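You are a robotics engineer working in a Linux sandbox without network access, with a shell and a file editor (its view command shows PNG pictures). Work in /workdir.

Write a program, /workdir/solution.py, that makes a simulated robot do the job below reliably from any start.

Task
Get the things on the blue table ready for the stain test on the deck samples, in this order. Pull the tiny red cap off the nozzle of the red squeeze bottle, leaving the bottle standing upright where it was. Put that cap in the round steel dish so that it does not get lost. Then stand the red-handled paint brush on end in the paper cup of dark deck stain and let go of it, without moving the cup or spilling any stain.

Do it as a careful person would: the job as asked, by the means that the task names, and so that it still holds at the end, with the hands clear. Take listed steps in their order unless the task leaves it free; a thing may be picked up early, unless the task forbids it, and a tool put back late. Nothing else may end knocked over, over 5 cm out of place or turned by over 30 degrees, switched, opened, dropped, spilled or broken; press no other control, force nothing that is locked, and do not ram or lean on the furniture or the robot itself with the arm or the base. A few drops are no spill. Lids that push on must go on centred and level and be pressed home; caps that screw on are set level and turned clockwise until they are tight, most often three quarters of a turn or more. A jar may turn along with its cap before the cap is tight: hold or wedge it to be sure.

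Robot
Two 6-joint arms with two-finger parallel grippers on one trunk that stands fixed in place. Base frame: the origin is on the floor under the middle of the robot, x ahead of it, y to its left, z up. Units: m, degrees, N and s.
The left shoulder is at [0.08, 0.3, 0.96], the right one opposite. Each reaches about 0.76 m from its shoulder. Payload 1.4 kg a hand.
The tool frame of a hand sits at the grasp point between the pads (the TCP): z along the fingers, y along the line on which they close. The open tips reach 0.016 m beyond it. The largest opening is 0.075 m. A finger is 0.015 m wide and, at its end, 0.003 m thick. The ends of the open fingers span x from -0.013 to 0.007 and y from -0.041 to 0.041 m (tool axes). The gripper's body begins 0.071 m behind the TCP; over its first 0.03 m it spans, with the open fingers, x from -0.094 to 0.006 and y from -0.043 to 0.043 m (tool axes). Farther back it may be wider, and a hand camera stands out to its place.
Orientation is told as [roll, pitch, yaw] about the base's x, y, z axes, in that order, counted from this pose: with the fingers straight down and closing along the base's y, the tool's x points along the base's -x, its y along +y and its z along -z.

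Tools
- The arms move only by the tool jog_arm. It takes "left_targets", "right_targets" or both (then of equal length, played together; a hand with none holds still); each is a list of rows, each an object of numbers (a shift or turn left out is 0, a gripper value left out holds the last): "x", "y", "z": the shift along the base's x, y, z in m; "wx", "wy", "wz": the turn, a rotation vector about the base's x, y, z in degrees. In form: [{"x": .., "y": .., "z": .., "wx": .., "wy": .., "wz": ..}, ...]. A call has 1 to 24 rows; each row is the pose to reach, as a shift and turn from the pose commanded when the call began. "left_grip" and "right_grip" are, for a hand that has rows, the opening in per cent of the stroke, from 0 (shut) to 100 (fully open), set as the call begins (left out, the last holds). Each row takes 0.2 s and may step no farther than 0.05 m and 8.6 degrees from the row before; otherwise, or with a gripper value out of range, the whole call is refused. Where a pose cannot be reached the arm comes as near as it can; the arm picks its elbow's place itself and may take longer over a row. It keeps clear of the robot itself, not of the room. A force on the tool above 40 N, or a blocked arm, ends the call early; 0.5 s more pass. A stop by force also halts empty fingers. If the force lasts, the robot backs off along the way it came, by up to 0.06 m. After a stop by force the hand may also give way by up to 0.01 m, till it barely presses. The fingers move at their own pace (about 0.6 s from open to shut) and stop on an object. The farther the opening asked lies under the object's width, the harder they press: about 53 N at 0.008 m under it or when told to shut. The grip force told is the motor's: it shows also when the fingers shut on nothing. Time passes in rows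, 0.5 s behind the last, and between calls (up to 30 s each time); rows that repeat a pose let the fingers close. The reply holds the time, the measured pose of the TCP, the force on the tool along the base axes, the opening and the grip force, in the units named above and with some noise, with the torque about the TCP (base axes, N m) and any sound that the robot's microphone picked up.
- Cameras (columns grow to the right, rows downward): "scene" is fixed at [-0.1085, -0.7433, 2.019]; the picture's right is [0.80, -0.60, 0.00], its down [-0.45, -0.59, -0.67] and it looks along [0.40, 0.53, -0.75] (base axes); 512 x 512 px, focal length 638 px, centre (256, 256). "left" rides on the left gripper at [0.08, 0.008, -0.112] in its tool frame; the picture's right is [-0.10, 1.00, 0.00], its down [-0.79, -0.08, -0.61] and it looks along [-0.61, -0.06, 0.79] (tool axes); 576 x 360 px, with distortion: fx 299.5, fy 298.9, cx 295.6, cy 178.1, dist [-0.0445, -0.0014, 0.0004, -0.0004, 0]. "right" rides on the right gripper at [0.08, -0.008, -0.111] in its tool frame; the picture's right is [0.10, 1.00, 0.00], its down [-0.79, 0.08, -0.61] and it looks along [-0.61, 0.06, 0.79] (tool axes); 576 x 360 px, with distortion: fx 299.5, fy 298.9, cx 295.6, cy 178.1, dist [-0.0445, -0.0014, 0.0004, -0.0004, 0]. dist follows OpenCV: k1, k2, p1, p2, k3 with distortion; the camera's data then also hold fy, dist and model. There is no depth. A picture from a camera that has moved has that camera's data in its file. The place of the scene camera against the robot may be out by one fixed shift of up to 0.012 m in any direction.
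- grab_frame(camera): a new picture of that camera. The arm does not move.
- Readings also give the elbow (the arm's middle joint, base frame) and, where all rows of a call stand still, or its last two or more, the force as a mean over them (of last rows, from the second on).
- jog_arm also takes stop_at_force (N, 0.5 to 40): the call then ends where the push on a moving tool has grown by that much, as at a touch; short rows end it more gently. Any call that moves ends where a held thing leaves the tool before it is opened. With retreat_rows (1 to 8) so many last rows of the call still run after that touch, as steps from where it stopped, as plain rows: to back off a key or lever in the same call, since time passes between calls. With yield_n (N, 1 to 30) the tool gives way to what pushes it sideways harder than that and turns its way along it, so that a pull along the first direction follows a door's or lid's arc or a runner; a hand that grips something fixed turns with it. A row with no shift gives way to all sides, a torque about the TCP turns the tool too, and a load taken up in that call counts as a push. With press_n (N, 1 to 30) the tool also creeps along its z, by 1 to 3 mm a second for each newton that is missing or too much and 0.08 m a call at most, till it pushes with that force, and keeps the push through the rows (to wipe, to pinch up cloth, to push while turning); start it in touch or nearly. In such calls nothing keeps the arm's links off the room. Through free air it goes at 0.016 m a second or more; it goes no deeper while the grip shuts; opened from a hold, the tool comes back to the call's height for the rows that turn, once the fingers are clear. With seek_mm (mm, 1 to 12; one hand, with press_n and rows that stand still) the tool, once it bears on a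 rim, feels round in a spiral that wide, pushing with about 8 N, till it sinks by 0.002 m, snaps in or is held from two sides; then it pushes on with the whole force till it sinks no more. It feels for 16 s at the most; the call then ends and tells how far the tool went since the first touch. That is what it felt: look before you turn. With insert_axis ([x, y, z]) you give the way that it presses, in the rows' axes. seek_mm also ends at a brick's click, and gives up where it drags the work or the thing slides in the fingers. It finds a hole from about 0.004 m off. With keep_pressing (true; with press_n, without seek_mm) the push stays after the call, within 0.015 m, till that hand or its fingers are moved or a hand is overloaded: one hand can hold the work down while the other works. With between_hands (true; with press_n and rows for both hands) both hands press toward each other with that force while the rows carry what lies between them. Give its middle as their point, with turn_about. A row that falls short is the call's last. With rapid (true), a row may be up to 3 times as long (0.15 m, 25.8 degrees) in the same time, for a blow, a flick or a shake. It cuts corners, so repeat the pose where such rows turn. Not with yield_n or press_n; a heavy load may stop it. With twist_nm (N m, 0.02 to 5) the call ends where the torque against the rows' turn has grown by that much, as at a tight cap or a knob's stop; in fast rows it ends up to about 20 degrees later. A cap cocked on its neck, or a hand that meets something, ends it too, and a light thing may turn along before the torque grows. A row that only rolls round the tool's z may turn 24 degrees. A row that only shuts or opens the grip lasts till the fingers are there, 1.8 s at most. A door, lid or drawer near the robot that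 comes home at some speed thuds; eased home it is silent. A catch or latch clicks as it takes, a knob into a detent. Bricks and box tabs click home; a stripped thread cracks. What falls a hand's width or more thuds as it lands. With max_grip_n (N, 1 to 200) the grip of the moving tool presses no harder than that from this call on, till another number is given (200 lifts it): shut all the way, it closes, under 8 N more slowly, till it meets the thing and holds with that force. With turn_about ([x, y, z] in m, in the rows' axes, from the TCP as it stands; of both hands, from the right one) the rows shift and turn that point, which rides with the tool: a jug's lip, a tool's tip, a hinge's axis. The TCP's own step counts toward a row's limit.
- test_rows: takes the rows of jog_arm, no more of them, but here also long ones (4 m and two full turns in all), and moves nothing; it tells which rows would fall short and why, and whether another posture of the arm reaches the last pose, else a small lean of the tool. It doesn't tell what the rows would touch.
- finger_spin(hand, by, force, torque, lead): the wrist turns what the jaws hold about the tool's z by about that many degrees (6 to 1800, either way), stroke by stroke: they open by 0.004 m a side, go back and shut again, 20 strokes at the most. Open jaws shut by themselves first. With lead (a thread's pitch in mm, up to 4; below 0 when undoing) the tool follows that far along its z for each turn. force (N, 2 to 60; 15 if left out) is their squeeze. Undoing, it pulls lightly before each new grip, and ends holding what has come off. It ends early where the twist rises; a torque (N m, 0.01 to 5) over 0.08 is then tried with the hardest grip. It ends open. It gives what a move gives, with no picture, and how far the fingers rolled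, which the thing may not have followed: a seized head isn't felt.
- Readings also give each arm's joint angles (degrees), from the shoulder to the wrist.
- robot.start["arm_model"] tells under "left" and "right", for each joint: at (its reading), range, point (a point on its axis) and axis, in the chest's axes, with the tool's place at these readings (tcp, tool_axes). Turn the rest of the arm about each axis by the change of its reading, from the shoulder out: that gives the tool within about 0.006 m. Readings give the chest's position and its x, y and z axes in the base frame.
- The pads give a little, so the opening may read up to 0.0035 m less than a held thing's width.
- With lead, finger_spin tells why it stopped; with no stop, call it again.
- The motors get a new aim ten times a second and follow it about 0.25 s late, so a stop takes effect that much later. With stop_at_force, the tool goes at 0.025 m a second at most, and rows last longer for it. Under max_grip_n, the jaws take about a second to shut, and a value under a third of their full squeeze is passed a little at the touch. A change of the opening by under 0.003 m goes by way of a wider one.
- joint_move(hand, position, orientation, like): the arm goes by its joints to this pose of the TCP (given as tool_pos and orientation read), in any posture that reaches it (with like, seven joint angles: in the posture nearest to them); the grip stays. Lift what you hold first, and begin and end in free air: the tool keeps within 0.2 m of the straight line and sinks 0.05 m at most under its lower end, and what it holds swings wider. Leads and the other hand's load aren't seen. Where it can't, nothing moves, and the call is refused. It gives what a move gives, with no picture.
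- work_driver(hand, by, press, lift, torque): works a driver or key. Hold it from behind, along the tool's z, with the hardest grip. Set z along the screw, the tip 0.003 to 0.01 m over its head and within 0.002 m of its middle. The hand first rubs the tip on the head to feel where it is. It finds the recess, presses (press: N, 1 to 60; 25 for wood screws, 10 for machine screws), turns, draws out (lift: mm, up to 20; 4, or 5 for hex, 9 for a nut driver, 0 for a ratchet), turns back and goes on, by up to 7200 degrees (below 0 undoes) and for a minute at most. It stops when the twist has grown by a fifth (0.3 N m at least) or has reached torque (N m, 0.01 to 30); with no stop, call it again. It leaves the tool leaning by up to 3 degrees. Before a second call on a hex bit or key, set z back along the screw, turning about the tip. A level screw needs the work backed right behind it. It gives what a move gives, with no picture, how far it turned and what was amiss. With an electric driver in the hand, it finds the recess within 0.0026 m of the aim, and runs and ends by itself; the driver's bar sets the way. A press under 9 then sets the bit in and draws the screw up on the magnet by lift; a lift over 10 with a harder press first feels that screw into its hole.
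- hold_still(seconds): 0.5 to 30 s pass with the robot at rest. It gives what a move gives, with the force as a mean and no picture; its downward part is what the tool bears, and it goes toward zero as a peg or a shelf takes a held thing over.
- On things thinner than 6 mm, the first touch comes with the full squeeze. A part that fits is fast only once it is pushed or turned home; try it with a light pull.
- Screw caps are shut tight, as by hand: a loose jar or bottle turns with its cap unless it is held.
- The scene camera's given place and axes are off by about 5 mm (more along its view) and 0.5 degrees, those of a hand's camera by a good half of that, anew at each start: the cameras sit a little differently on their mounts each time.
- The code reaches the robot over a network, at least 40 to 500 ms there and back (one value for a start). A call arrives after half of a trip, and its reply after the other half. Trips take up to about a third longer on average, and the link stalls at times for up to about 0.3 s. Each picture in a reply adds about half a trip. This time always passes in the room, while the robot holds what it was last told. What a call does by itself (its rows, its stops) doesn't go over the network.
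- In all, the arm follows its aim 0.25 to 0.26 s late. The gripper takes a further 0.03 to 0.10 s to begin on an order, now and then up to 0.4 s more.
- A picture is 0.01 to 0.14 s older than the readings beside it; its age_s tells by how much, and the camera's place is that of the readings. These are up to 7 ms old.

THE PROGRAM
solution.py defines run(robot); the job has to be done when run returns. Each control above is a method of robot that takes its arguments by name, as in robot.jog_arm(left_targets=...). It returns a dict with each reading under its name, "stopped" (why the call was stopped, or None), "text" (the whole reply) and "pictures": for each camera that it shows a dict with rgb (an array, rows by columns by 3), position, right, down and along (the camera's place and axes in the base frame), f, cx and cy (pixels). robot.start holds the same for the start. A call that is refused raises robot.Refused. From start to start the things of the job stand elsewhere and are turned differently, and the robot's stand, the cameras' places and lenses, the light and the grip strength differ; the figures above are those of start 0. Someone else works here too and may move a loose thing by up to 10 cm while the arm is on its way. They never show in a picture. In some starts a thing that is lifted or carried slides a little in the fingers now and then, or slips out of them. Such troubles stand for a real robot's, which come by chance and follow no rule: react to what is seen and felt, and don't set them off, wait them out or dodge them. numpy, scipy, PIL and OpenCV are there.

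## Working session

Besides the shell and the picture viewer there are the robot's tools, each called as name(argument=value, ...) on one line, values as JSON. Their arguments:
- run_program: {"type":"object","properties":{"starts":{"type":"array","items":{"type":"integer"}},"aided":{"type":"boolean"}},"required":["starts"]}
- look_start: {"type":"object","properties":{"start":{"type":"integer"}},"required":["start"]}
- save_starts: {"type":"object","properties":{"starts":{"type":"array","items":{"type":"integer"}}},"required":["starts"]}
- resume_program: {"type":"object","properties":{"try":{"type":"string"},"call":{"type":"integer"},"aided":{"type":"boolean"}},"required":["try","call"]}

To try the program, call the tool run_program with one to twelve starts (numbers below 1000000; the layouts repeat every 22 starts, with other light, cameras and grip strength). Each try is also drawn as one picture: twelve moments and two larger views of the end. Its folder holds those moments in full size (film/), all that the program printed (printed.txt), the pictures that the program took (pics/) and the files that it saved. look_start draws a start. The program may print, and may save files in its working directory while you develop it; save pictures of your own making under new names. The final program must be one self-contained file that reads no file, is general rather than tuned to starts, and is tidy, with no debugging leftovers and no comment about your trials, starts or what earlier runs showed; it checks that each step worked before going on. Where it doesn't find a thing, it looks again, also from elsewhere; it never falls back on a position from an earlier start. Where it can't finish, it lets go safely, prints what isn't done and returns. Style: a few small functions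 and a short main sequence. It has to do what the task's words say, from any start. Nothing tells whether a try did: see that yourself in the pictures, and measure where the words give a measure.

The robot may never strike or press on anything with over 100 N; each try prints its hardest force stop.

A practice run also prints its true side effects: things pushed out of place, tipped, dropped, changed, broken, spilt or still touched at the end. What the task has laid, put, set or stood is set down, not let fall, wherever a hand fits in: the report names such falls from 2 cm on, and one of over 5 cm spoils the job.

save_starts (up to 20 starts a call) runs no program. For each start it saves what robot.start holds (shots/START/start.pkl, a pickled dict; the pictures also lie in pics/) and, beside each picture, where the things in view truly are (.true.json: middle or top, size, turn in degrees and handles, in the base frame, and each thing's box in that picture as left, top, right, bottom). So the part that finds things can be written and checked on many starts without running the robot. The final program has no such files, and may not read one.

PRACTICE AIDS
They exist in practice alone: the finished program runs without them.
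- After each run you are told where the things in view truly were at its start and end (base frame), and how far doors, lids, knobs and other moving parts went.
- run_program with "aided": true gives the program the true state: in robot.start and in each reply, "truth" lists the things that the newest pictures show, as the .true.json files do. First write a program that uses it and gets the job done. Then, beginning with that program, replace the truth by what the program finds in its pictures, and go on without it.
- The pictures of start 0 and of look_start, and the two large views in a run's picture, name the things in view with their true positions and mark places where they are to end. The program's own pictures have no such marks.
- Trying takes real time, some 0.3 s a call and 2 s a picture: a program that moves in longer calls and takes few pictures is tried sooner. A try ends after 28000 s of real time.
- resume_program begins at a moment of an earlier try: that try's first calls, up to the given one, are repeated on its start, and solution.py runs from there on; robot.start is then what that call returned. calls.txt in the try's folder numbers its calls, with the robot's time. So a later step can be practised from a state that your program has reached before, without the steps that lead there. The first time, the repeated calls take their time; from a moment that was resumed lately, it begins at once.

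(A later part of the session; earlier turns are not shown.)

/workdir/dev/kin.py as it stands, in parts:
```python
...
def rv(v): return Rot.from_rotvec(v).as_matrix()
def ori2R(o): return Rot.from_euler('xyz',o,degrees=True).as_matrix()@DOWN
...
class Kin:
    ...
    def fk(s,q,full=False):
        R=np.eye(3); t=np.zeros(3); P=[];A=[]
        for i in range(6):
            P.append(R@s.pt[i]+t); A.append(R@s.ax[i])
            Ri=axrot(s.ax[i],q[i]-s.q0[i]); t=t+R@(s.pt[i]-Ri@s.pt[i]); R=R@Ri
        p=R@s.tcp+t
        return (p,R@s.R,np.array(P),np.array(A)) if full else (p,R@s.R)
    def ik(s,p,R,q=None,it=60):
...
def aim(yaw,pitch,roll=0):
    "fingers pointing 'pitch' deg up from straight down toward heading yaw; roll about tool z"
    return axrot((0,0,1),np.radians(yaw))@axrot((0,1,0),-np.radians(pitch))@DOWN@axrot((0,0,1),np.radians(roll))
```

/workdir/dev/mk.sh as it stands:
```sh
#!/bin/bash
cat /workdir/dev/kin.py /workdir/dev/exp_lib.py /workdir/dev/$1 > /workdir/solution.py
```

View /workdir/runs/004_start1/film.png

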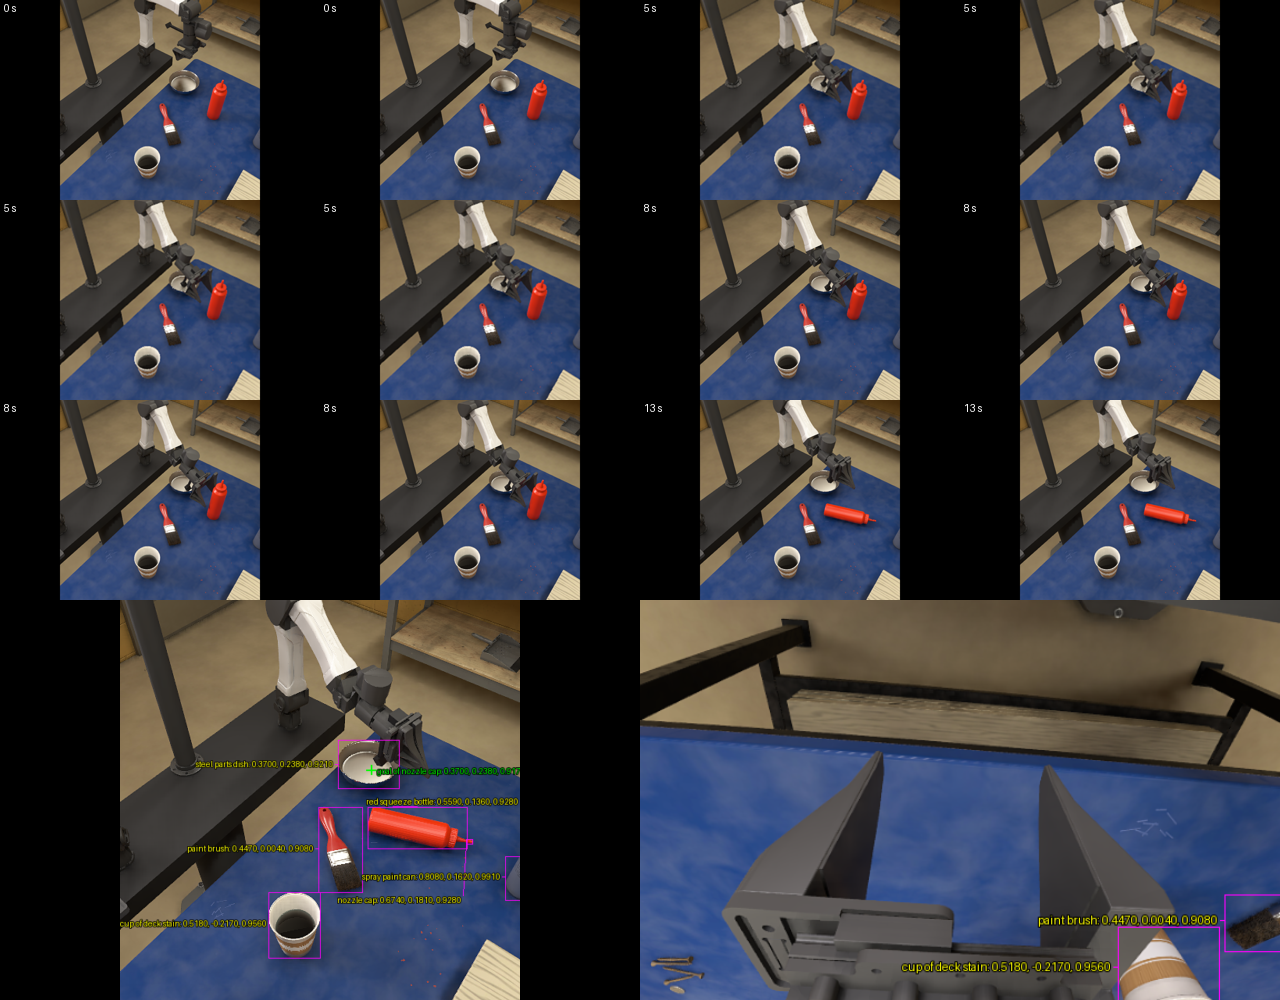

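```bash
cd /workdir; python3 -c "
import pickle
L=pickle.load(open('runs/004_start1/log.pkl','rb'))
print(L[0][1]['text'][-900:]); print([k for k in L[0][1]])
print(L[1][1]['text'][-300:])
"
```

```text
clock: 0.9
left_tool_pos: [0.3035, 0.303, 1.0327]
left_orientation: [0.6, 0.6, 0.1]
left_force: [-0.4, 0.3, -1.0]
left_torque: [0.0, 0.02, 0.02]
left_grip_width: 0.075
left_grip_force: 0.0
left_joint angles: [-0.3, 4.9, 0.0, 87.5, 88.2, 90.6, -0.2]
left_elbow: [0.1027, 0.2994, 1.2247]
left hand out of reach, approached as far as the arm can: row 1 (row 1: joint 4 at its end (1 is at the shoulder); short by 0.028 m and 3.0 degrees)
right_tool_pos: [0.2368, -0.4634, 1.0348]
right_orientation: [-0.6, 0.0, -0.3]
right_force: [0.7, 0.2, 0.1]
right_torque: [0.0, -0.03, 0.0]
right_grip_width: 0.0752
right_grip_force: 0.2
right_joint angles: [-36.2, 1.3, 0.0, 90.7, 87.6, 90.5, -35.9]
right_elbow: [0.0821, -0.3153, 1.2247]
left joints allow a turn about the tool's z of: [90.0, -90.0]
chest position: [0.0001, 0.0, 0.96]
chest axes: [[1.0, 0.0, 0.0], [0.0, 1.0, 0.0], [0.0, 0.0, 1.0]]
['stopped', 'text', 'clock', 'left_tool_pos', 'left_orientation', 'left_force', 'left_torque', 'left_grip_width', 'left_grip_force', 'left_joint angles', 'left_elbow', 'left hand out of reach, approached as far as the arm can', 'right_tool_pos', 'right_orientation', 'right_force', 'right_torque', 'right_grip_width', 'right_grip_force', 'right_joint angles', 'right_elbow', "left joints allow a turn about the tool's z of", 'chest position', 'chest axes', 'truth', 'pictures']
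idth: 0.0752
right_grip_force: 0.0
right_joint angles: [-36.2, 1.3, 0.0, 90.7, 87.6, 90.5, -35.9]
right_elbow: [0.0821, -0.3153, 1.2247]
left joints allow a turn about the tool's z of: [120.0, -120.0]
chest position: [0.0001, 0.0, 0.96]
chest axes: [[1.0, 0.0, 0.0], [0.0, 1.0, 0.0], [0.0, 0.0, 1.0]]
```

```bash
cd /workdir; cat > dev/exp_lib.py <<'E'
import pickle
np.set_printoptions(precision=4,suppress=True,linewidth=160)
LOG=[]
IX=[0,1,3,4,5,6]
class Arm:
    def __init__(s,robot,side):
        s.robot,s.side=robot,side; s.kin=Kin(robot.start,side); s.take(robot.start)
    def take(s,r):
        s.r=r; g=lambda k: np.array(r[s.side+'_'+k])
        s.p,s.R,s.q,s.F,s.w=g('tool_pos'),ori2R(g('orientation')),np.radians(g('joint angles')[IX]),g('force'),float(g('grip_width'))
    def jog(s,poses,grip=None,tag='',**kw):
        bp,bR=s.p,s.R
        for k in range(0,len(poses),24):
            rows=[dict(zip(('x','y','z','wx','wy','wz'),map(float,np.r_[p-bp,Rot.from_matrix(R@bR.T).as_rotvec(degrees=True)]))) for p,R in poses[k:k+24]]
            a={s.side+'_targets':rows}
            if grip is not None: a[s.side+'_grip']=grip
            r=s.robot.jog_arm(**a,**kw); s.take(r); bp,bR=poses[k:k+24][-1]
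            short=[v for kk,v in r.items() if 'reach' in kk]
            print(f"{tag} t={r['clock']} {s.side[0]} at {s.p} err {(1000*(s.p-bp)).round(1)} rot {Rot.from_matrix(s.R@bR.T).as_rotvec(degrees=True).round(1)} F {s.F} w {s.w} gf {r[s.side+'_grip_force']} {r['stopped'] or ''} {short or ''} {r.get('heard','')}")
            LOG.append((tag,r))
            if r['stopped'] or short: break
        return r
    def line(s,p,R=None,step=0.03,hold=0,**kw):
        R=s.R if R is None else R; p=np.array(p,float)
        w=Rot.from_matrix(R@s.R.T).as_rotvec()
        n=int(max(1,np.ceil(np.linalg.norm(p-s.p)/step),np.ceil(np.degrees(np.linalg.norm(w))/8)))
        return s.jog([(s.p+(p-s.p)*t,rv(w*t)@s.R) for t in list(np.arange(1,n+1)/n)+[1]*hold],**kw)
    def joints(s,q,**kw):
        n=1
        while True:
            P=[s.kin.fk(s.q+(q-s.q)*t) for t in np.linspace(0,1,n+1)]
            if all(np.linalg.norm(a[0]-b[0])<.04 and np.linalg.norm(Rot.from_matrix(a[1]@b[1].T).as_rotvec(degrees=True))<7.5 for a,b in zip(P,P[1:])): break
            n+=1
        return s.jog(P[1:],**kw)
    def go(s,p,R,**kw):
        q,e=s.kin.ik(np.array(p),R,s.q); assert e<2e-3,(p,e)
        return s.joints(q,**kw)
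    def grip(s,g,n=4,**kw): return s.line(s.p,hold=n-1,grip=g,**kw)
    def look(s,tag='',cam=None):
        r=s.robot.grab_frame(camera=cam or s.side); LOG.append((tag,dict(r,arm=s.r))); return r
def thing(r,name):
    for t in r['truth']:
        if t['name'].startswith(name): return t
def dump(): pickle.dump(LOG,open('log.pkl','wb'))
E
cat > dev/e1.py <<'E'
def run(robot):
    L=Arm(robot,'left')
    b=np.array(thing(robot.start,'red sq')['centre']); b[2]=1.119
    yaw=np.degrees(np.arctan2(b[1]-.3,b[0]-.06))
    L.joints(np.radians([0,-20,90,30,90,0]),tag='up'); L.look('a')
    R=aim(yaw,90)
    L.go(b-R[:,2]*.12+[0,0,.02],R,tag='pre'); L.look('a')
    L.line(b-R[:,2]*.06,R,tag='near'); L.line(b-R[:,2]*.06,R,tag='near');L.look('b')
    L.line(b-R[:,2]*.03,R,tag='near'); L.look('c'); L.look('d','scene')
    L.grip(30);  L.look('c')
    L.grip(0);  L.look('c')
    dump()
E
dev/mk.sh e1.py
cat > dev/sheet.py <<'E'
import sys,glob,cv2,numpy as np
# sheet.py out cols scale files...
out,cols,sc=sys.argv[1],int(sys.argv[2]),float(sys.argv[3]); ims=[]
for f in sys.argv[4:]:
    im=cv2.imread(f); im=cv2.resize(im,None,fx=sc,fy=sc,interpolation=cv2.INTER_AREA if sc<1 else cv2.INTER_CUBIC)
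    cv2.putText(im,f.split('/')[-1][:-4],(3,14),0,.5,(0,255,255),1); ims.append(im)
H=max(i.shape[0] for i in ims);W=max(i.shape[1] for i in ims)
rows=[]
for k in range(0,len(ims),cols):
    b=ims[k:k+cols]; h=max(i.shape[0] for i in b); r=np.zeros((h,W*cols,3),np.uint8)
    for j,i in enumerate(b): r[:i.shape[0],j*W:j*W+i.shape[1]]=i
    rows.append(r)
cv2.imwrite(out,np.vstack(rows))
E
```

```text
(no output)
```

run_program(starts=[1], aided=true)

```text
start 1: the program ran to its end; ended at 16 s after 14 calls; force stops 0; side effects: none; picture: runs/005_start1/film.png
truly, at the start (base frame, m): red squeeze bottle middle [0.579, 0.17, 1.006], turned -95.0 degrees; nozzle cap middle [0.579, 0.17, 1.119], turned -95.0 degrees; steel parts dish middle [0.37, 0.238, 0.921], turned -93.0 degrees; paint brush middle [0.447, 0.004, 0.908], turned -38.0 degrees; cup of deck stain middle [0.518, -0.217, 0.956], turned -170.0 degrees
truly, at the end (base frame, m): red squeeze bottle middle [0.579, 0.17, 1.006], turned -95.0 degrees; nozzle cap middle [0.579, 0.17, 1.119], turned -95.0 degrees; steel parts dish middle [0.37, 0.238, 0.921], turned -93.0 degrees; paint brush middle [0.447, 0.004, 0.908], turned -38.0 degrees; spray paint can middle [0.808, 0.162, 0.991], turned -165.0 degrees; cup of deck stain middle [0.518, -0.217, 0.956], turned -170.0 degrees; cordless drill middle [0.926, 0.212, 1.044], turned -78.0 degrees
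truly, parts that move: drill clutch ring turns from 0 (shut) to 330 (open) degrees: 210 at the start, 210 to 210 on the way, 210 at the end
up t=2.9 l at [0.4298 0.2976 1.2577] err [ 1.3 -2.4 -5.5] rot [-0.2  1.3 -0.2] F [-2.3  1.3 -6.5] w 0.075 gf 0.0   
pre t=5.2 l at [0.4646 0.2016 1.1447] err [2.  2.4 5.7] rot [-0.6 -0.9  0.4] F [2.9 0.1 3.4] w 0.075 gf 0.0   
near t=7.2 l at [0.5142 0.1858 1.1146] err [-6.6  1.2 -4.4] rot [ 0.4  0.5 -0.1] F [-4.2  1.6 -0.9] w 0.075 gf 0.1   
near t=8.2 l at [0.5218 0.184  1.1213] err [ 1.  -0.6  2.3] rot [ 0.1 -0.3 -0. ] F [-0.9  0.4  0.8] w 0.075 gf 0.0   
near t=9.7 l at [0.5487 0.178  1.1169] err [-1.2  0.7 -2.1] rot [0.1 0.1 0.1] F [-5.4  1.7 -2.5] w 0.075 gf 0.0   
 t=12.7 l at [0.5491 0.1774 1.1197] err [ 0.4 -0.6  2.8] rot [-0.1 -0.3 -0. ] F [-3.5  0.6 -1.8] w 0.0228 gf 0.0   
 t=14.9 l at [0.5494 0.1771 1.1205] err [ 0.3 -0.3  0.8] rot [-0.1 -0.2 -0. ] F [-3.4  0.5 -1.5] w 0.0 gf 42.3
```

```bash
cd /workdir; ls runs/005_start1/pics/*.png; python3 dev/sheet.py dev/s.jpg 3 1 $(ls runs/005_start1/pics/*.png | grep -v 000_)
```

```text
runs/005_start1/pics/000_left.png
runs/005_start1/pics/000_right.png
runs/005_start1/pics/000_scene.png
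runs/005_start1/pics/002_left.png
runs/005_start1/pics/005_left.png
runs/005_start1/pics/008_left.png
runs/005_start1/pics/010_left.png
runs/005_start1/pics/011_scene.png
runs/005_start1/pics/013_left.png
runs/005_start1/pics/015_left.png
```

View /workdir/dev/s.jpg

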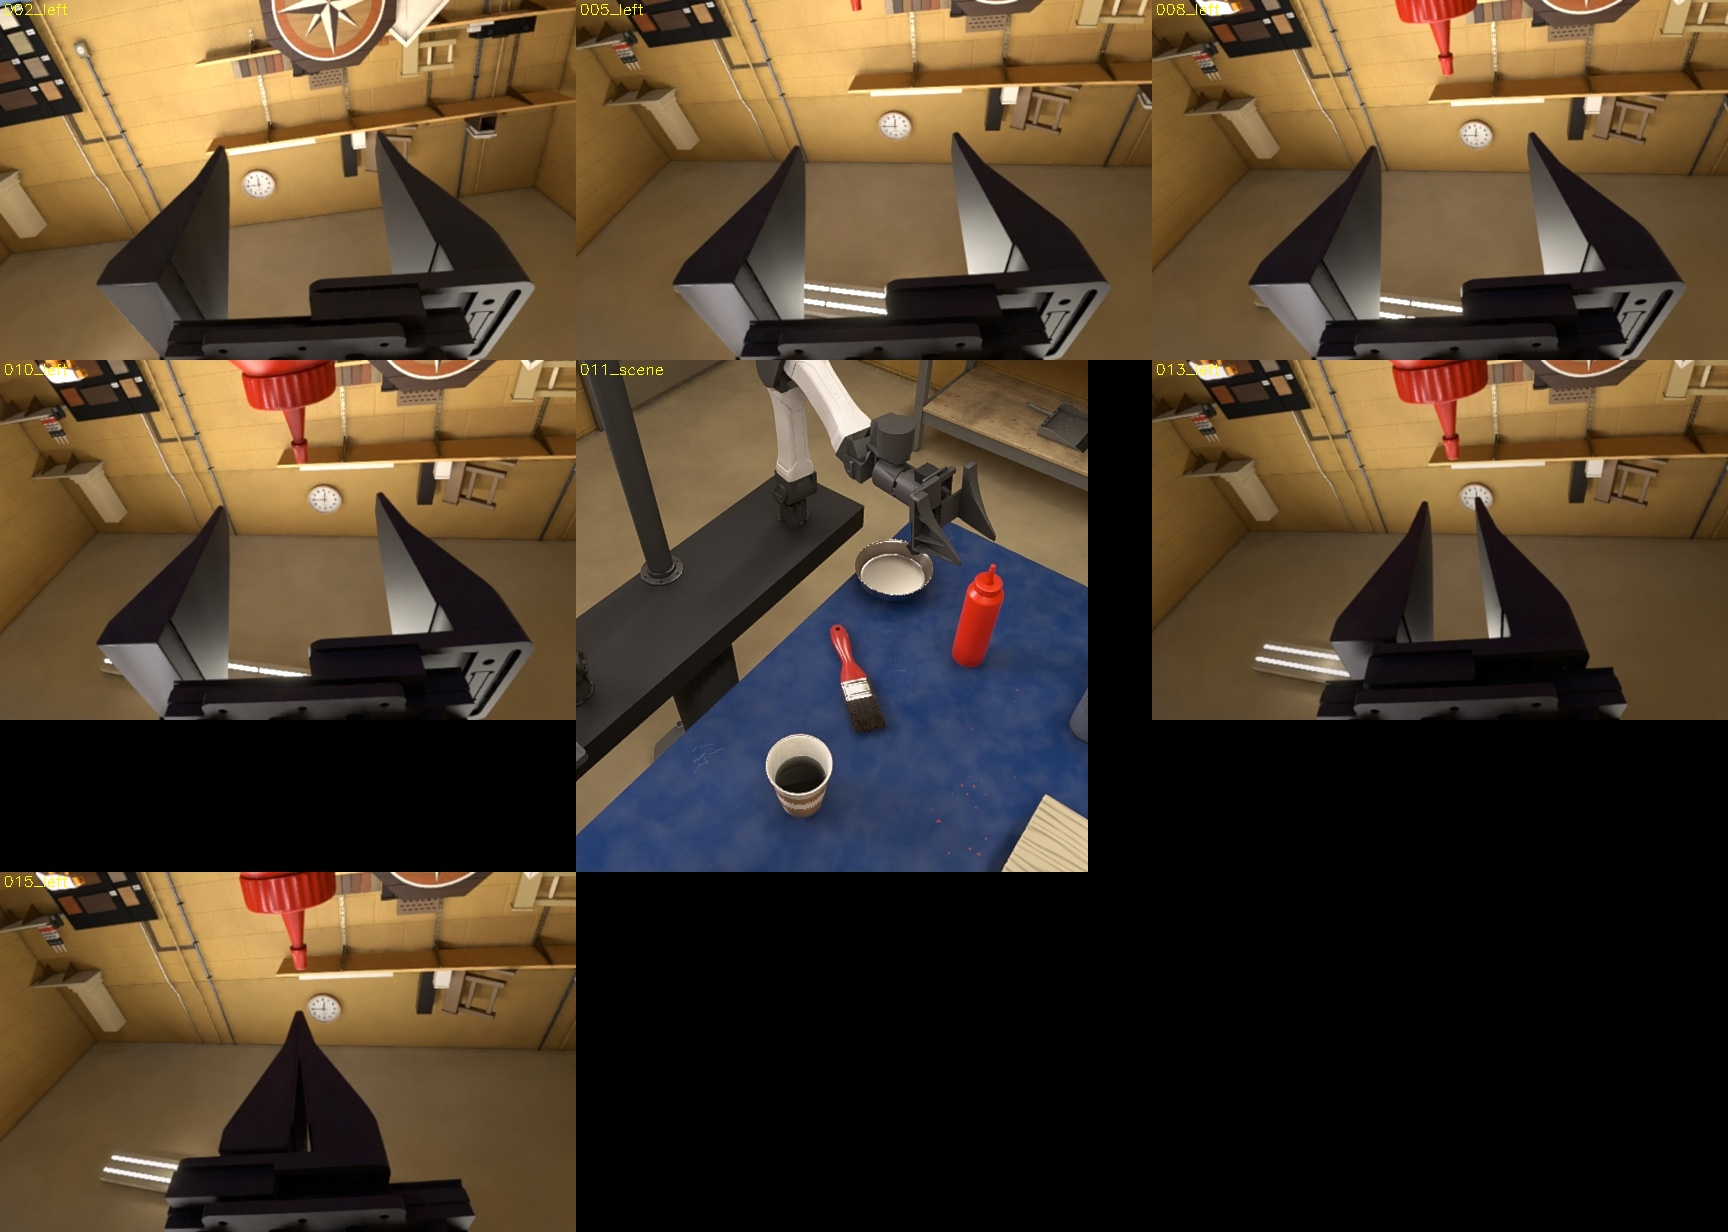

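```bash
cd /workdir; cat > dev/cam.py <<'E'
import numpy as np, cv2
def camR(c): return np.array([c['right'],c['down'],c['along']],float)
def proj(c,P):
    X=(np.atleast_2d(P)-c['position'])@camR(c).T
    x=X[:,:2]/X[:,2:]
    if 'dist' in c:
        k1,k2,p1,p2,k3=c['dist']; r=(x**2).sum(1)[:,None]; x=x*(1+k1*r+k2*r*r)
    return x*[c['f'],c.get('fy',c['f'])]+[c['cx'],c['cy']]
E
cat > dev/t2.py <<'E'
import pickle,sys; sys.path.insert(0,'dev')
from kin import *; from cam import *
np.set_printoptions(precision=4,suppress=True,linewidth=150)
L=pickle.load(open('runs/005_start1/log.pkl','rb'))
for tag,r in L:
    if 'left' in r['pictures']:
        c=r['pictures']['left']; a=r['arm']; R=ori2R(a['left_orientation']); p=np.array(a['left_tool_pos'])
        print(tag,proj(c,[.579,.17,1.125]),[ (t['name'],t.get('box')) for t in r['truth'] if 'nozz' in t['name']], R.T@(c['position']-p), (camR(c)@R)[2], 'tcp',proj(c,p), proj(c,p+R@[.007,0,.016]))
ims=[r['pictures']['left']['rgb'] for t,r in L if 'left' in r['pictures']]
cv2.imwrite('dev/s.png',np.hstack([cv2.resize(ims[k][0:200,200:400,::-1],None,fx=4,fy=4,interpolation=cv2.INTER_NEAREST) for k in (4,5)]))
E
python3 dev/t2.py
```

```text
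a [[117.7233 -57.3258]] [('nozzle cap', None)] [ 0.0793  0.0088 -0.1121] [-0.6115 -0.0597  0.789 ] tcp [[293.3201 165.1544]] [[292.0333 134.5034]]
a [[287.4362  49.8223]] [('nozzle cap', None)] [ 0.0798  0.0085 -0.1123] [-0.6088 -0.0608  0.7911] tcp [[294.3828 166.7589]] [[293.1025 136.2079]]
b [[296.1767 115.9571]] [('nozzle cap', None)] [ 0.0799  0.0083 -0.1123] [-0.6105 -0.0604  0.7897] tcp [[294.7554 166.3333]] [[293.4333 135.7495]]
c [[295.4446 146.5065]] [('nozzle cap', None)] [ 0.0801  0.0083 -0.1124] [-0.6085 -0.06    0.7913] tcp [[294.5964 167.1893]] [[293.2505 136.6487]]
c [[295.1295 142.1482]] [('nozzle cap', None)] [ 0.0799  0.0086 -0.1123] [-0.6091 -0.0594  0.7908] tcp [[293.8278 166.9523]] [[292.5348 136.384 ]]
c [[295.3166 140.3977]] [('nozzle cap', None)] [ 0.0797  0.0087 -0.1126] [-0.6091 -0.06    0.7908] tcp [[293.7279 166.1809]] [[292.4666 135.6818]]
```

View /workdir/dev/s.png

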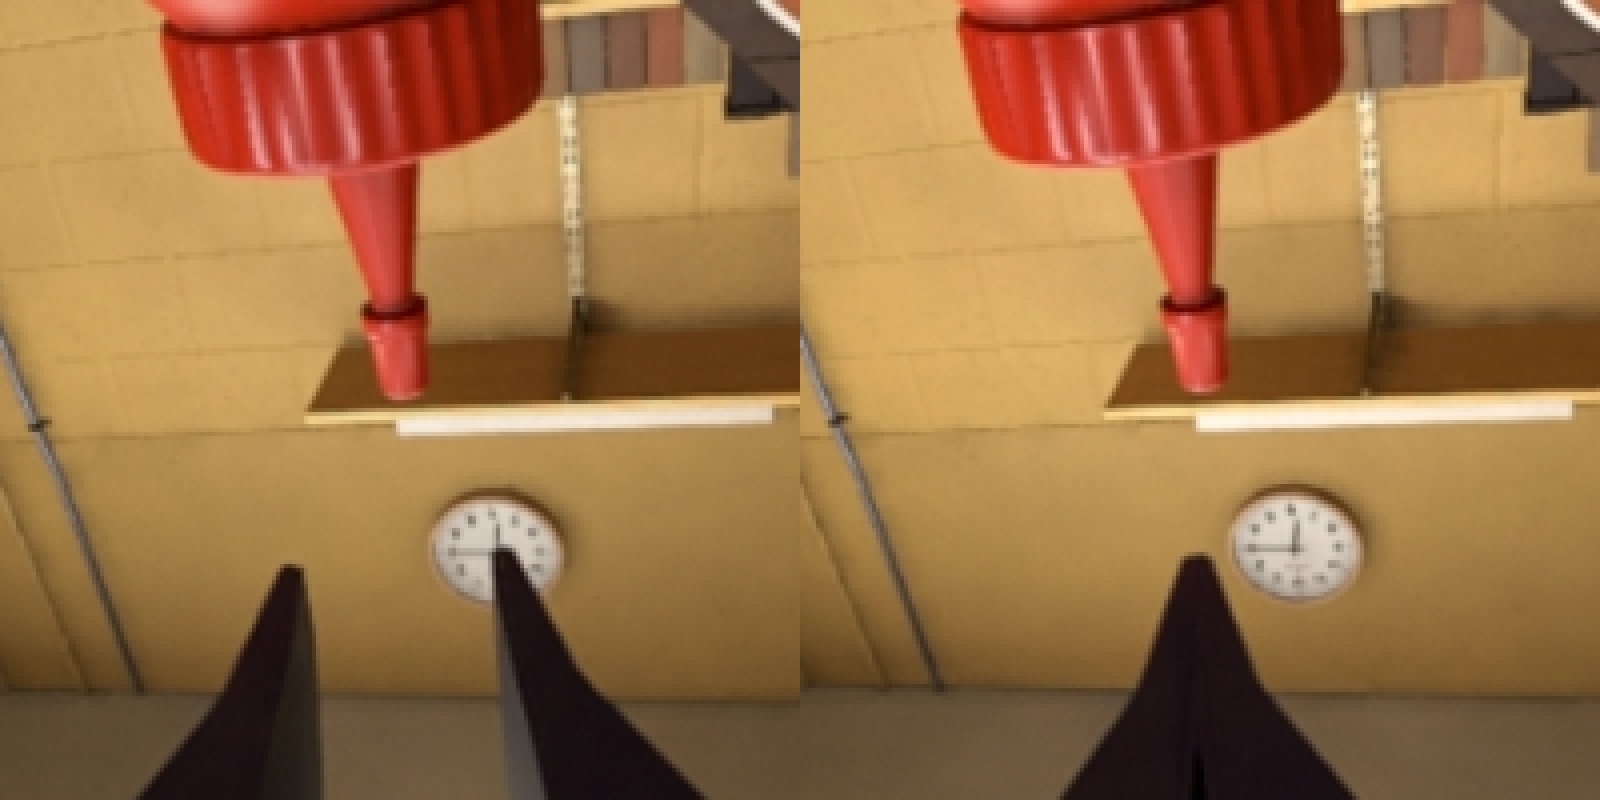

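```bash
cd /workdir; cat > dev/e2.py <<'E'
def run(robot):
    import io,contextlib
    A={s:Arm(robot,s) for s in('left','right')}
    with contextlib.redirect_stdout(io.StringIO()):
      for s,a in A.items():
        a.joints(np.radians([0,-25,80,70,90,0]))
        a.joints(np.radians([-40,-40,90,60,90,0]))
      A['left'].look('scene','scene')
      for s,a in A.items():
        sg=1 if s=='left' else -1
        for q in ([30,-40,90,70,90,0],[30,-20,80,80,90,0],[45,-10,75,85,90,0],[30,-40,105,55,90,0],[15,-40,105,55,105,0],[45,-40,105,55,75,0],[30,-25,85,80,90,40],[30,-25,85,80,90,-40],[30,-50,130,20,90,0],[30,-40,90,70,90,0],[30,10,60,85,90,0],[30,-40,90,70,90,0],[-40,-40,90,60,90,0]):
            a.joints(np.radians(q)); a.look('v')
    dump()
E
cat > dev/t3.py <<'E'
import pickle,sys; sys.path.insert(0,'dev')
from kin import *
np.set_printoptions(precision=3,suppress=True,linewidth=150)
d=pickle.load(open('shots/0/start.pkl','rb'))
for s in('left','right'):
  k=Kin(d,s)
  for q in ([0,-25,80,70,90,0],[-40,-40,90,60,90,0],[30,-40,90,70,90,0],[30,-20,80,80,90,0],[45,-10,75,85,90,0],[30,-40,105,55,90,0],[15,-40,105,55,105,0],[45,-40,105,55,75,0],[30,-25,85,80,90,40],[30,-50,130,20,90,0],[30,10,60,85,90,0]):
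    p,R=k.fk(np.radians(q)); print(s,q,p,R[:,2])
E
python3 dev/t3.py; dev/mk.sh e2.py
```

```text
left [0, -25, 80, 70, 90, 0] [0.306 0.3   1.215] [ 0.819  0.    -0.573]
left [-40, -40, 90, 60, 90, 0] [0.221 0.435 1.242] [ 0.72   0.604 -0.342]
left [30, -40, 90, 70, 90, 0] [0.221 0.207 1.208] [ 0.75  -0.433 -0.5  ]
left [30, -20, 80, 80, 90, 0] [0.261 0.184 1.17 ] [ 0.557 -0.321 -0.766]
left [45, -10, 75, 85, 90, 0] [0.239 0.121 1.148] [ 0.354 -0.354 -0.866]
left [30, -40, 105, 55, 90, 0] [0.262 0.183 1.162] [ 0.75  -0.433 -0.5  ]
left [15, -40, 105, 55, 105, 0] [0.291 0.283 1.165] [ 0.875  0.034 -0.483]
left [45, -40, 105, 55, 75, 0] [0.191 0.108 1.165] [ 0.409 -0.774 -0.483]
left [30, -25, 85, 80, 90, 40] [0.236 0.166 1.168] [ 0.557 -0.321 -0.766]
left [30, -50, 130, 20, 90, 0] [0.3   0.161 1.146] [ 0.853 -0.492 -0.174]
left [30, 10, 60, 85, 90, 0] [0.352 0.131 1.124] [ 0.366 -0.211 -0.906]
right [0, -25, 80, 70, 90, 0] [ 0.306 -0.3    1.215] [ 0.819  0.    -0.574]
right [-40, -40, 90, 60, 90, 0] [ 0.221 -0.435  1.242] [ 0.72  -0.604 -0.342]
right [30, -40, 90, 70, 90, 0] [ 0.221 -0.207  1.208] [ 0.75   0.433 -0.5  ]
right [30, -20, 80, 80, 90, 0] [ 0.261 -0.184  1.17 ] [ 0.557  0.321 -0.766]
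right [45, -10, 75, 85, 90, 0] [ 0.239 -0.121  1.148] [ 0.354  0.354 -0.866]
right [30, -40, 105, 55, 90, 0] [ 0.262 -0.183  1.162] [ 0.75   0.433 -0.5  ]
right [15, -40, 105, 55, 105, 0] [ 0.291 -0.283  1.165] [ 0.875 -0.033 -0.483]
right [45, -40, 105, 55, 75, 0] [ 0.191 -0.108  1.165] [ 0.408  0.775 -0.483]
right [30, -25, 85, 80, 90, 40] [ 0.236 -0.166  1.168] [ 0.557  0.321 -0.766]
right [30, -50, 130, 20, 90, 0] [ 0.3   -0.161  1.146] [ 0.853  0.492 -0.174]
right [30, 10, 60, 85, 90, 0] [ 0.352 -0.131  1.124] [ 0.366  0.211 -0.906]
```

```bash
cd /workdir; cat > dev/e2.py <<'E'
QS=([30,-30,90,82,90,0],[30,-10,75,84,90,0],[45,5,60,84,90,0],[30,-10,90,82,90,0],[10,-10,80,80,105,0],[50,-10,80,80,75,0],[30,-10,75,82,90,35],[30,-10,75,82,90,-35],[30,-30,115,45,90,0],[30,20,50,84,90,0],[35,20,75,45,90,0],[30,-30,90,82,90,0],[-40,-40,90,60,90,0])
def run(robot):
    import io,contextlib
    A={s:Arm(robot,s) for s in('left','right')}
    with contextlib.redirect_stdout(io.StringIO()):
      for s,a in A.items():
        a.joints(np.radians([0,-25,80,70,90,0]))
        a.joints(np.radians([-40,-40,90,60,90,0]))
      A['left'].look('scene','scene')
      for s,a in A.items():
        for q in QS:
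            a.joints(np.radians(q)); a.look('v')
    dump()
E
sed -i 's/for q in (\[0,-25.*/for q in QS:/; s/^d=pickle/exec(open("dev\/e2.py").read());d=pickle/' dev/t3.py;  python3 dev/t3.py | head -13; dev/mk.sh e2.py
```

```text
left [30, -30, 90, 82, 90, 0] [0.219 0.208 1.147] [ 0.533 -0.308 -0.788]
left [30, -10, 75, 84, 90, 0] [0.282 0.172 1.149] [ 0.446 -0.257 -0.857]
left [45, 5, 60, 84, 90, 0] [0.29  0.07  1.152] [ 0.364 -0.364 -0.857]
left [30, -10, 90, 82, 90, 0] [0.266 0.181 1.08 ] [ 0.268 -0.154 -0.951]
left [10, -10, 80, 80, 105, 0] [0.326 0.297 1.135] [ 0.521  0.171 -0.836]
left [50, -10, 80, 80, 75, 0] [0.196 0.071 1.135] [ 0.112 -0.536 -0.836]
left [30, -10, 75, 82, 90, 35] [0.282 0.142 1.157] [ 0.472 -0.272 -0.839]
left [30, -10, 75, 82, 90, -35] [0.308 0.186 1.157] [ 0.472 -0.272 -0.839]
left [30, -30, 115, 45, 90, 0] [0.305 0.159 1.082] [ 0.664 -0.383 -0.643]
left [30, 20, 50, 84, 90, 0] [0.394 0.107 1.113] [ 0.38  -0.219 -0.899]
left [35, 20, 75, 45, 90, 0] [0.453 0.025 1.034] [ 0.527 -0.369 -0.766]
left [30, -30, 90, 82, 90, 0] [0.219 0.208 1.147] [ 0.533 -0.308 -0.788]
left [-40, -40, 90, 60, 90, 0] [0.221 0.435 1.242] [ 0.72   0.604 -0.342]
```

run_program(starts=[0,7,8], aided=true)

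```text
start 0: the program ran to its end; ended at 72 s after 57 calls; force stops 0; side effects: none; picture: runs/006_start0/film.png
truly, at the start (base frame, m): red squeeze bottle middle [0.727, 0.015, 1.006], turned -180.0 degrees; steel parts dish middle [0.454, 0.183, 0.921], turned 121.0 degrees; paint brush middle [0.442, -0.085, 0.908], turned -28.0 degrees; stain cup top [0.634, -0.24, 0.905], turned 45.0 degrees
truly, at the end (base frame, m): red squeeze bottle middle [0.727, 0.015, 1.006], turned -180.0 degrees; steel parts dish middle [0.454, 0.183, 0.921], turned 121.0 degrees; paint brush middle [0.442, -0.085, 0.908], turned -28.0 degrees

start 7: the program ran to its end; ended at 67 s after 57 calls; force stops 0; side effects: none; picture: runs/006_start7/film.png
truly, at the start (base frame, m): red squeeze bottle middle [0.698, 0.028, 1.006], turned 141.0 degrees; nozzle cap middle [0.698, 0.028, 1.119], turned 141.0 degrees; steel parts dish middle [0.392, 0.229, 0.921], turned 80.0 degrees; paint brush middle [0.468, -0.124, 0.908], turned -33.0 degrees; cup of deck stain middle [0.565, -0.3, 0.956], turned 87.0 degrees
truly, at the end (base frame, m): red squeeze bottle middle [0.698, 0.028, 1.006], turned 141.0 degrees; nozzle cap middle [0.698, 0.028, 1.119], turned 141.0 degrees; steel parts dish middle [0.392, 0.229, 0.921], turned 80.0 degrees; paint brush middle [0.468, -0.124, 0.908], turned -33.0 degrees

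start 8: the program ran to its end; ended at 66 s after 57 calls; force stops 0; side effects: none; picture: runs/006_start8/film.png
truly, at the start (base frame, m): red squeeze bottle middle [0.679, 0.071, 1.006], turned -134.0 degrees; nozzle cap middle [0.679, 0.071, 1.119], turned -134.0 degrees; steel parts dish middle [0.433, 0.167, 0.921], turned -10.0 degrees; paint brush middle [0.494, -0.077, 0.908], turned -151.0 degrees; cup of deck stain middle [0.56, -0.338, 0.956], turned 126.0 degrees
truly, at the end (base frame, m): red squeeze bottle middle [0.679, 0.071, 1.006], turned -134.0 degrees; nozzle cap middle [0.679, 0.071, 1.119], turned -134.0 degrees; steel parts dish middle [0.433, 0.167, 0.921], turned -10.0 degrees; paint brush middle [0.494, -0.077, 0.908], turned -151.0 degrees
```

```bash
cd /workdir; f=($(ls runs/006_start7/pics/*.png | grep -v 000_)); python3 dev/sheet.py dev/s.jpg 3 1 ${f[1]} ${f[3]} ${f[4]} ${f[10]} ${f[11]} ${f[14]} ${f[17]} ${f[23]} ${f[24]}; python3 -c "
import pickle
L=pickle.load(open('runs/006_start7/log.pkl','rb'))
v=[r for t,r in L if t=='v']
print(v[0]['truth'])"
```

```text
[{'name': 'red squeeze bottle', 'centre': [0.698, 0.028, 1.006], 'size': [0.057, 0.057, 0.213], 'yaw': 141.0, 'tilt': 0, 'foot_top_z': [0.9, 1.113]}, {'name': 'nozzle cap', 'centre': [0.698, 0.028, 1.119], 'size': [0.009, 0.009, 0.012], 'yaw': 141.0, 'tilt': 0, 'foot_top_z': [1.113, 1.125]}, {'name': 'steel parts dish', 'centre': [0.392, 0.229, 0.921], 'size': [0.15, 0.146, 0.042], 'yaw': 80.0, 'tilt': 0, 'foot_top_z': [0.9, 0.942]}, {'name': 'paint brush', 'centre': [0.468, -0.124, 0.908], 'size': [0.22, 0.051, 0.017], 'yaw': -33.0, 'tilt': 0, 'foot_top_z': [0.9, 0.917], 'handles': [[0.414, -0.089, 0.908]]}, {'name': 'stain cup', 'top': [0.565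, -0.3, 0.905], 'size': [0.042, 0.042], 'yaw': 87.0}]
```

View /workdir/dev/s.jpg

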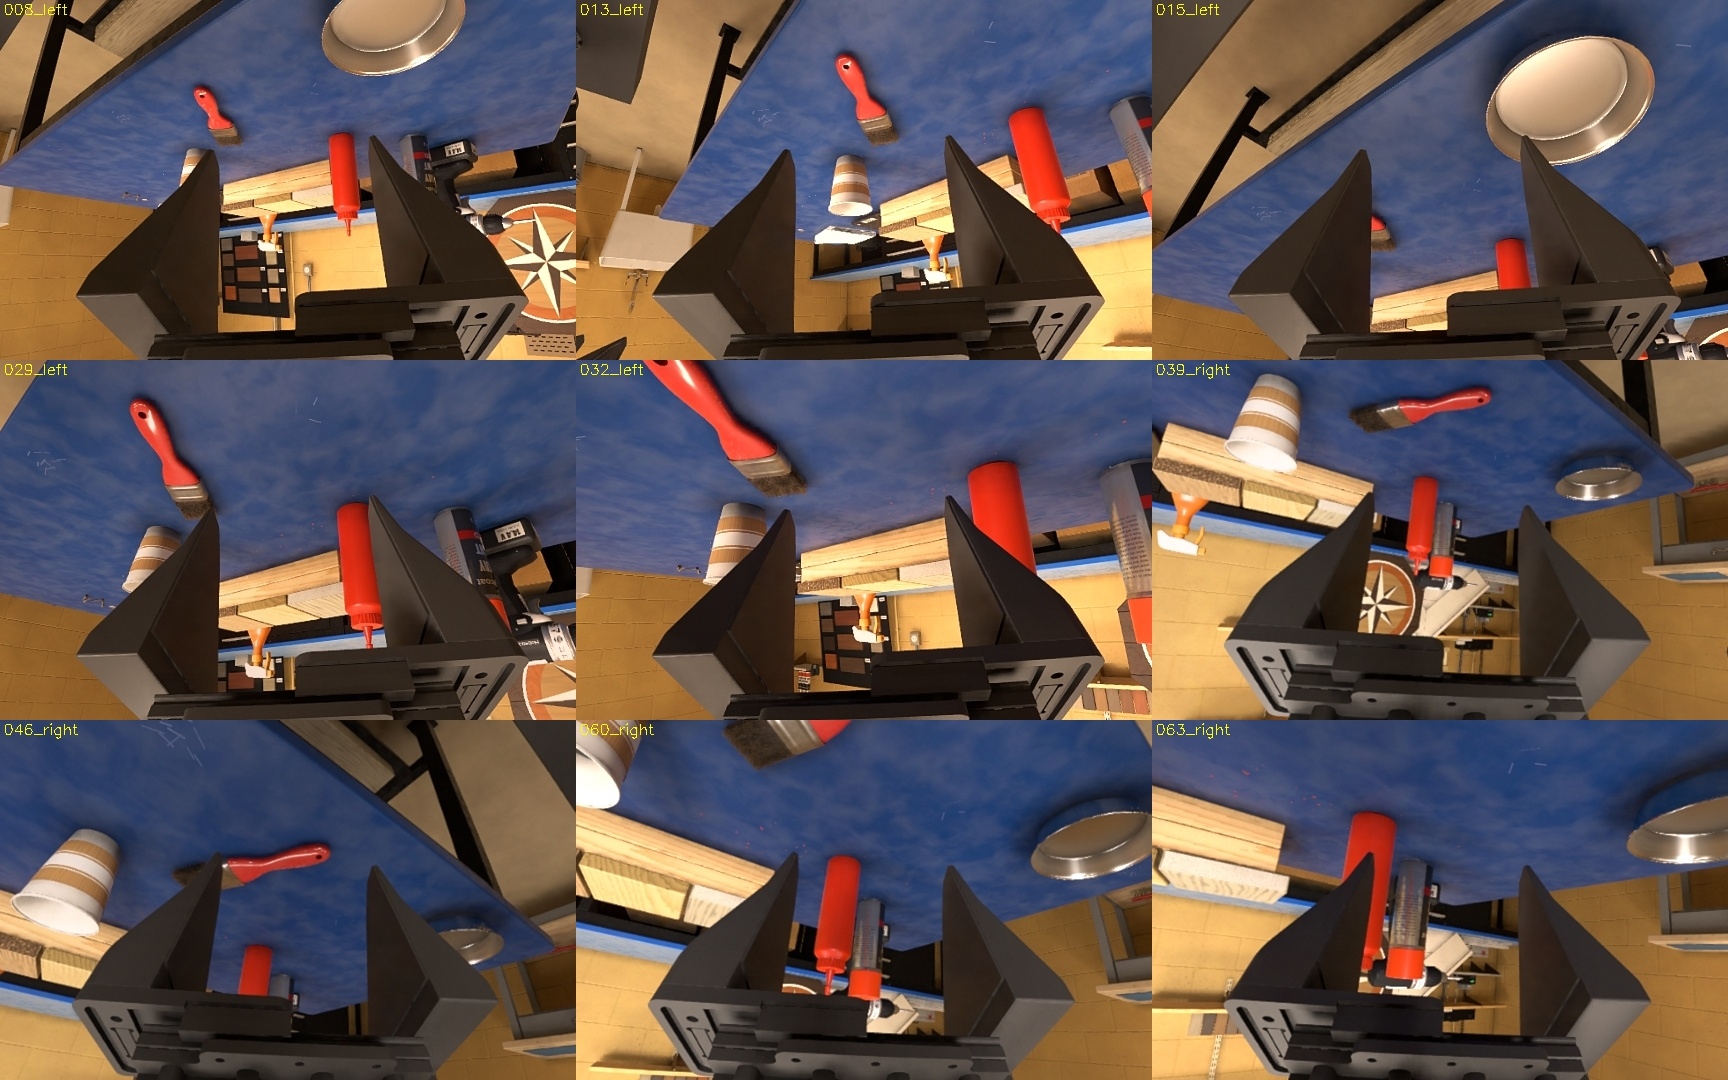

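```bash
cd /workdir; ls runs/006_start7/pics | sed 's/.*_//' | sort | uniq -c; python3 -c "
import cv2,numpy as np,pickle
def crop(f,x,y,w,h,s): 
    im=cv2.imread(f)[y:y+h,x:x+w]; return cv2.resize(im,None,fx=s,fy=s,interpolation=cv2.INTER_CUBIC)
a=np.hstack([crop('shots/11/pics/000_scene.png',200,355,100,150,4),crop('shots/25/pics/000_scene.png',320,180,100,150,4),crop('shots/25/pics/000_scene.png',285,345,100,150,4),crop('shots/25/pics/000_scene.png',165,345,100,150,4)])
b=np.hstack([crop('runs/006_start7/pics/046_right.png',0,90,160,140,4),crop('runs/006_start7/pics/032_left.png',30,0,240,140,4)])
cv2.imwrite('dev/s.jpg',np.vstack([a,b]))
"
```

```text
     14 left.json
     14 left.png
     14 right.json
     14 right.png
      2 scene.json
      2 scene.png
```

View /workdir/dev/s.jpg

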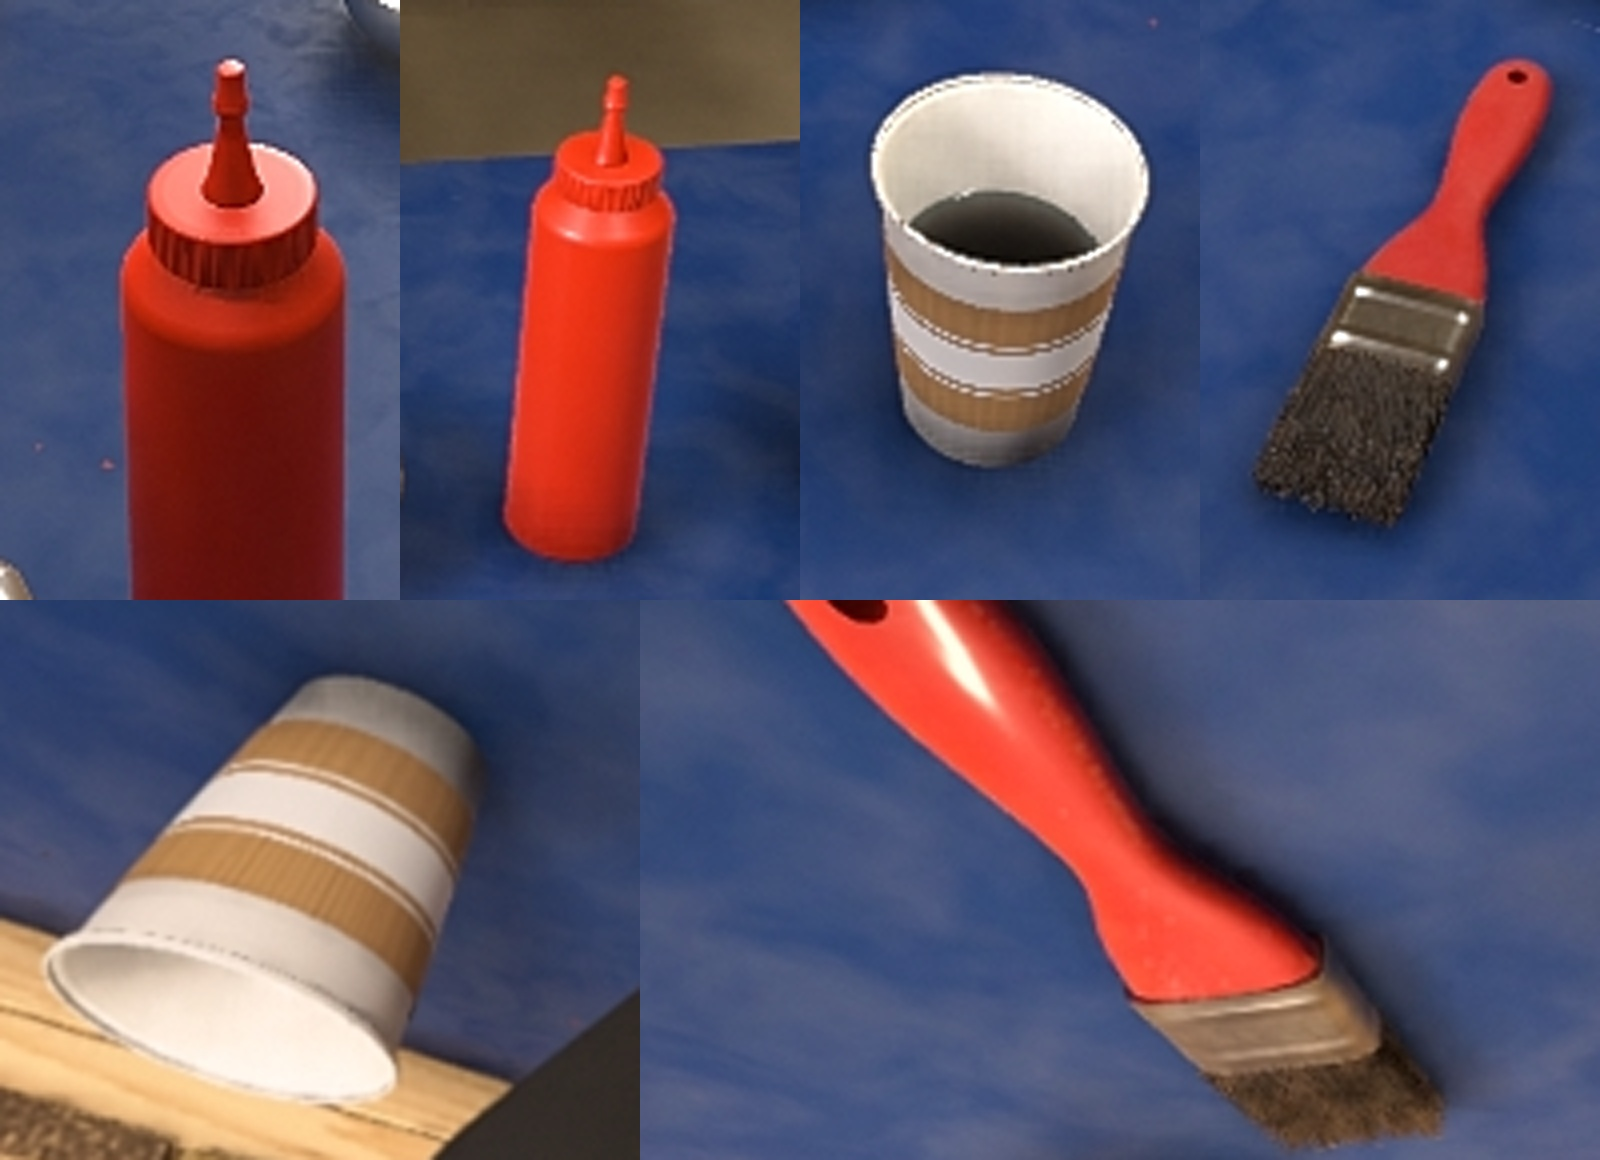

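```bash
cd /workdir; cat > dev/e3.py <<'E'
def run(robot):
    L=Arm(robot,'left')
    b=np.array(thing(robot.start,'red sq')['centre']); b[2]=1.119
    yaw=np.degrees(np.arctan2(b[1]-.3,b[0]-.06))
    L.joints(np.radians([0,-20,90,30,90,0]),tag='up')
    R=aim(yaw,90)
    L.go(b-R[:,2]*.12+[0,0,.02],R,tag='pre')
    for d,h in ((.12,-.08),(.08,-.06),(.05,-.04),(.03,-.016)):
        L.line(b-R[:,2]*d+[0,0,h],R,tag='near'); L.look('b')
    L.grip(35)
    g=b+R[:,2]*.008+[0,0,-.016]
    L.line(g,R,step=.01,tag='in'); L.look('c');L.line(g,R,tag='in'); L.look('c')
    L.grip(0,n=8,max_grip_n=20); L.look('c')
    for k in range(5):
        L.line(L.p+[0,0,.008],step=.002,tag='pull'); r=L.look('p'); r=L.look('p','scene')
        print([(t['name'],t['centre']) for t in r['truth'] if t['name'][:3] in('red','noz')])
    dump()
E
dev/mk.sh e3.py
```

```text
(no output)
```

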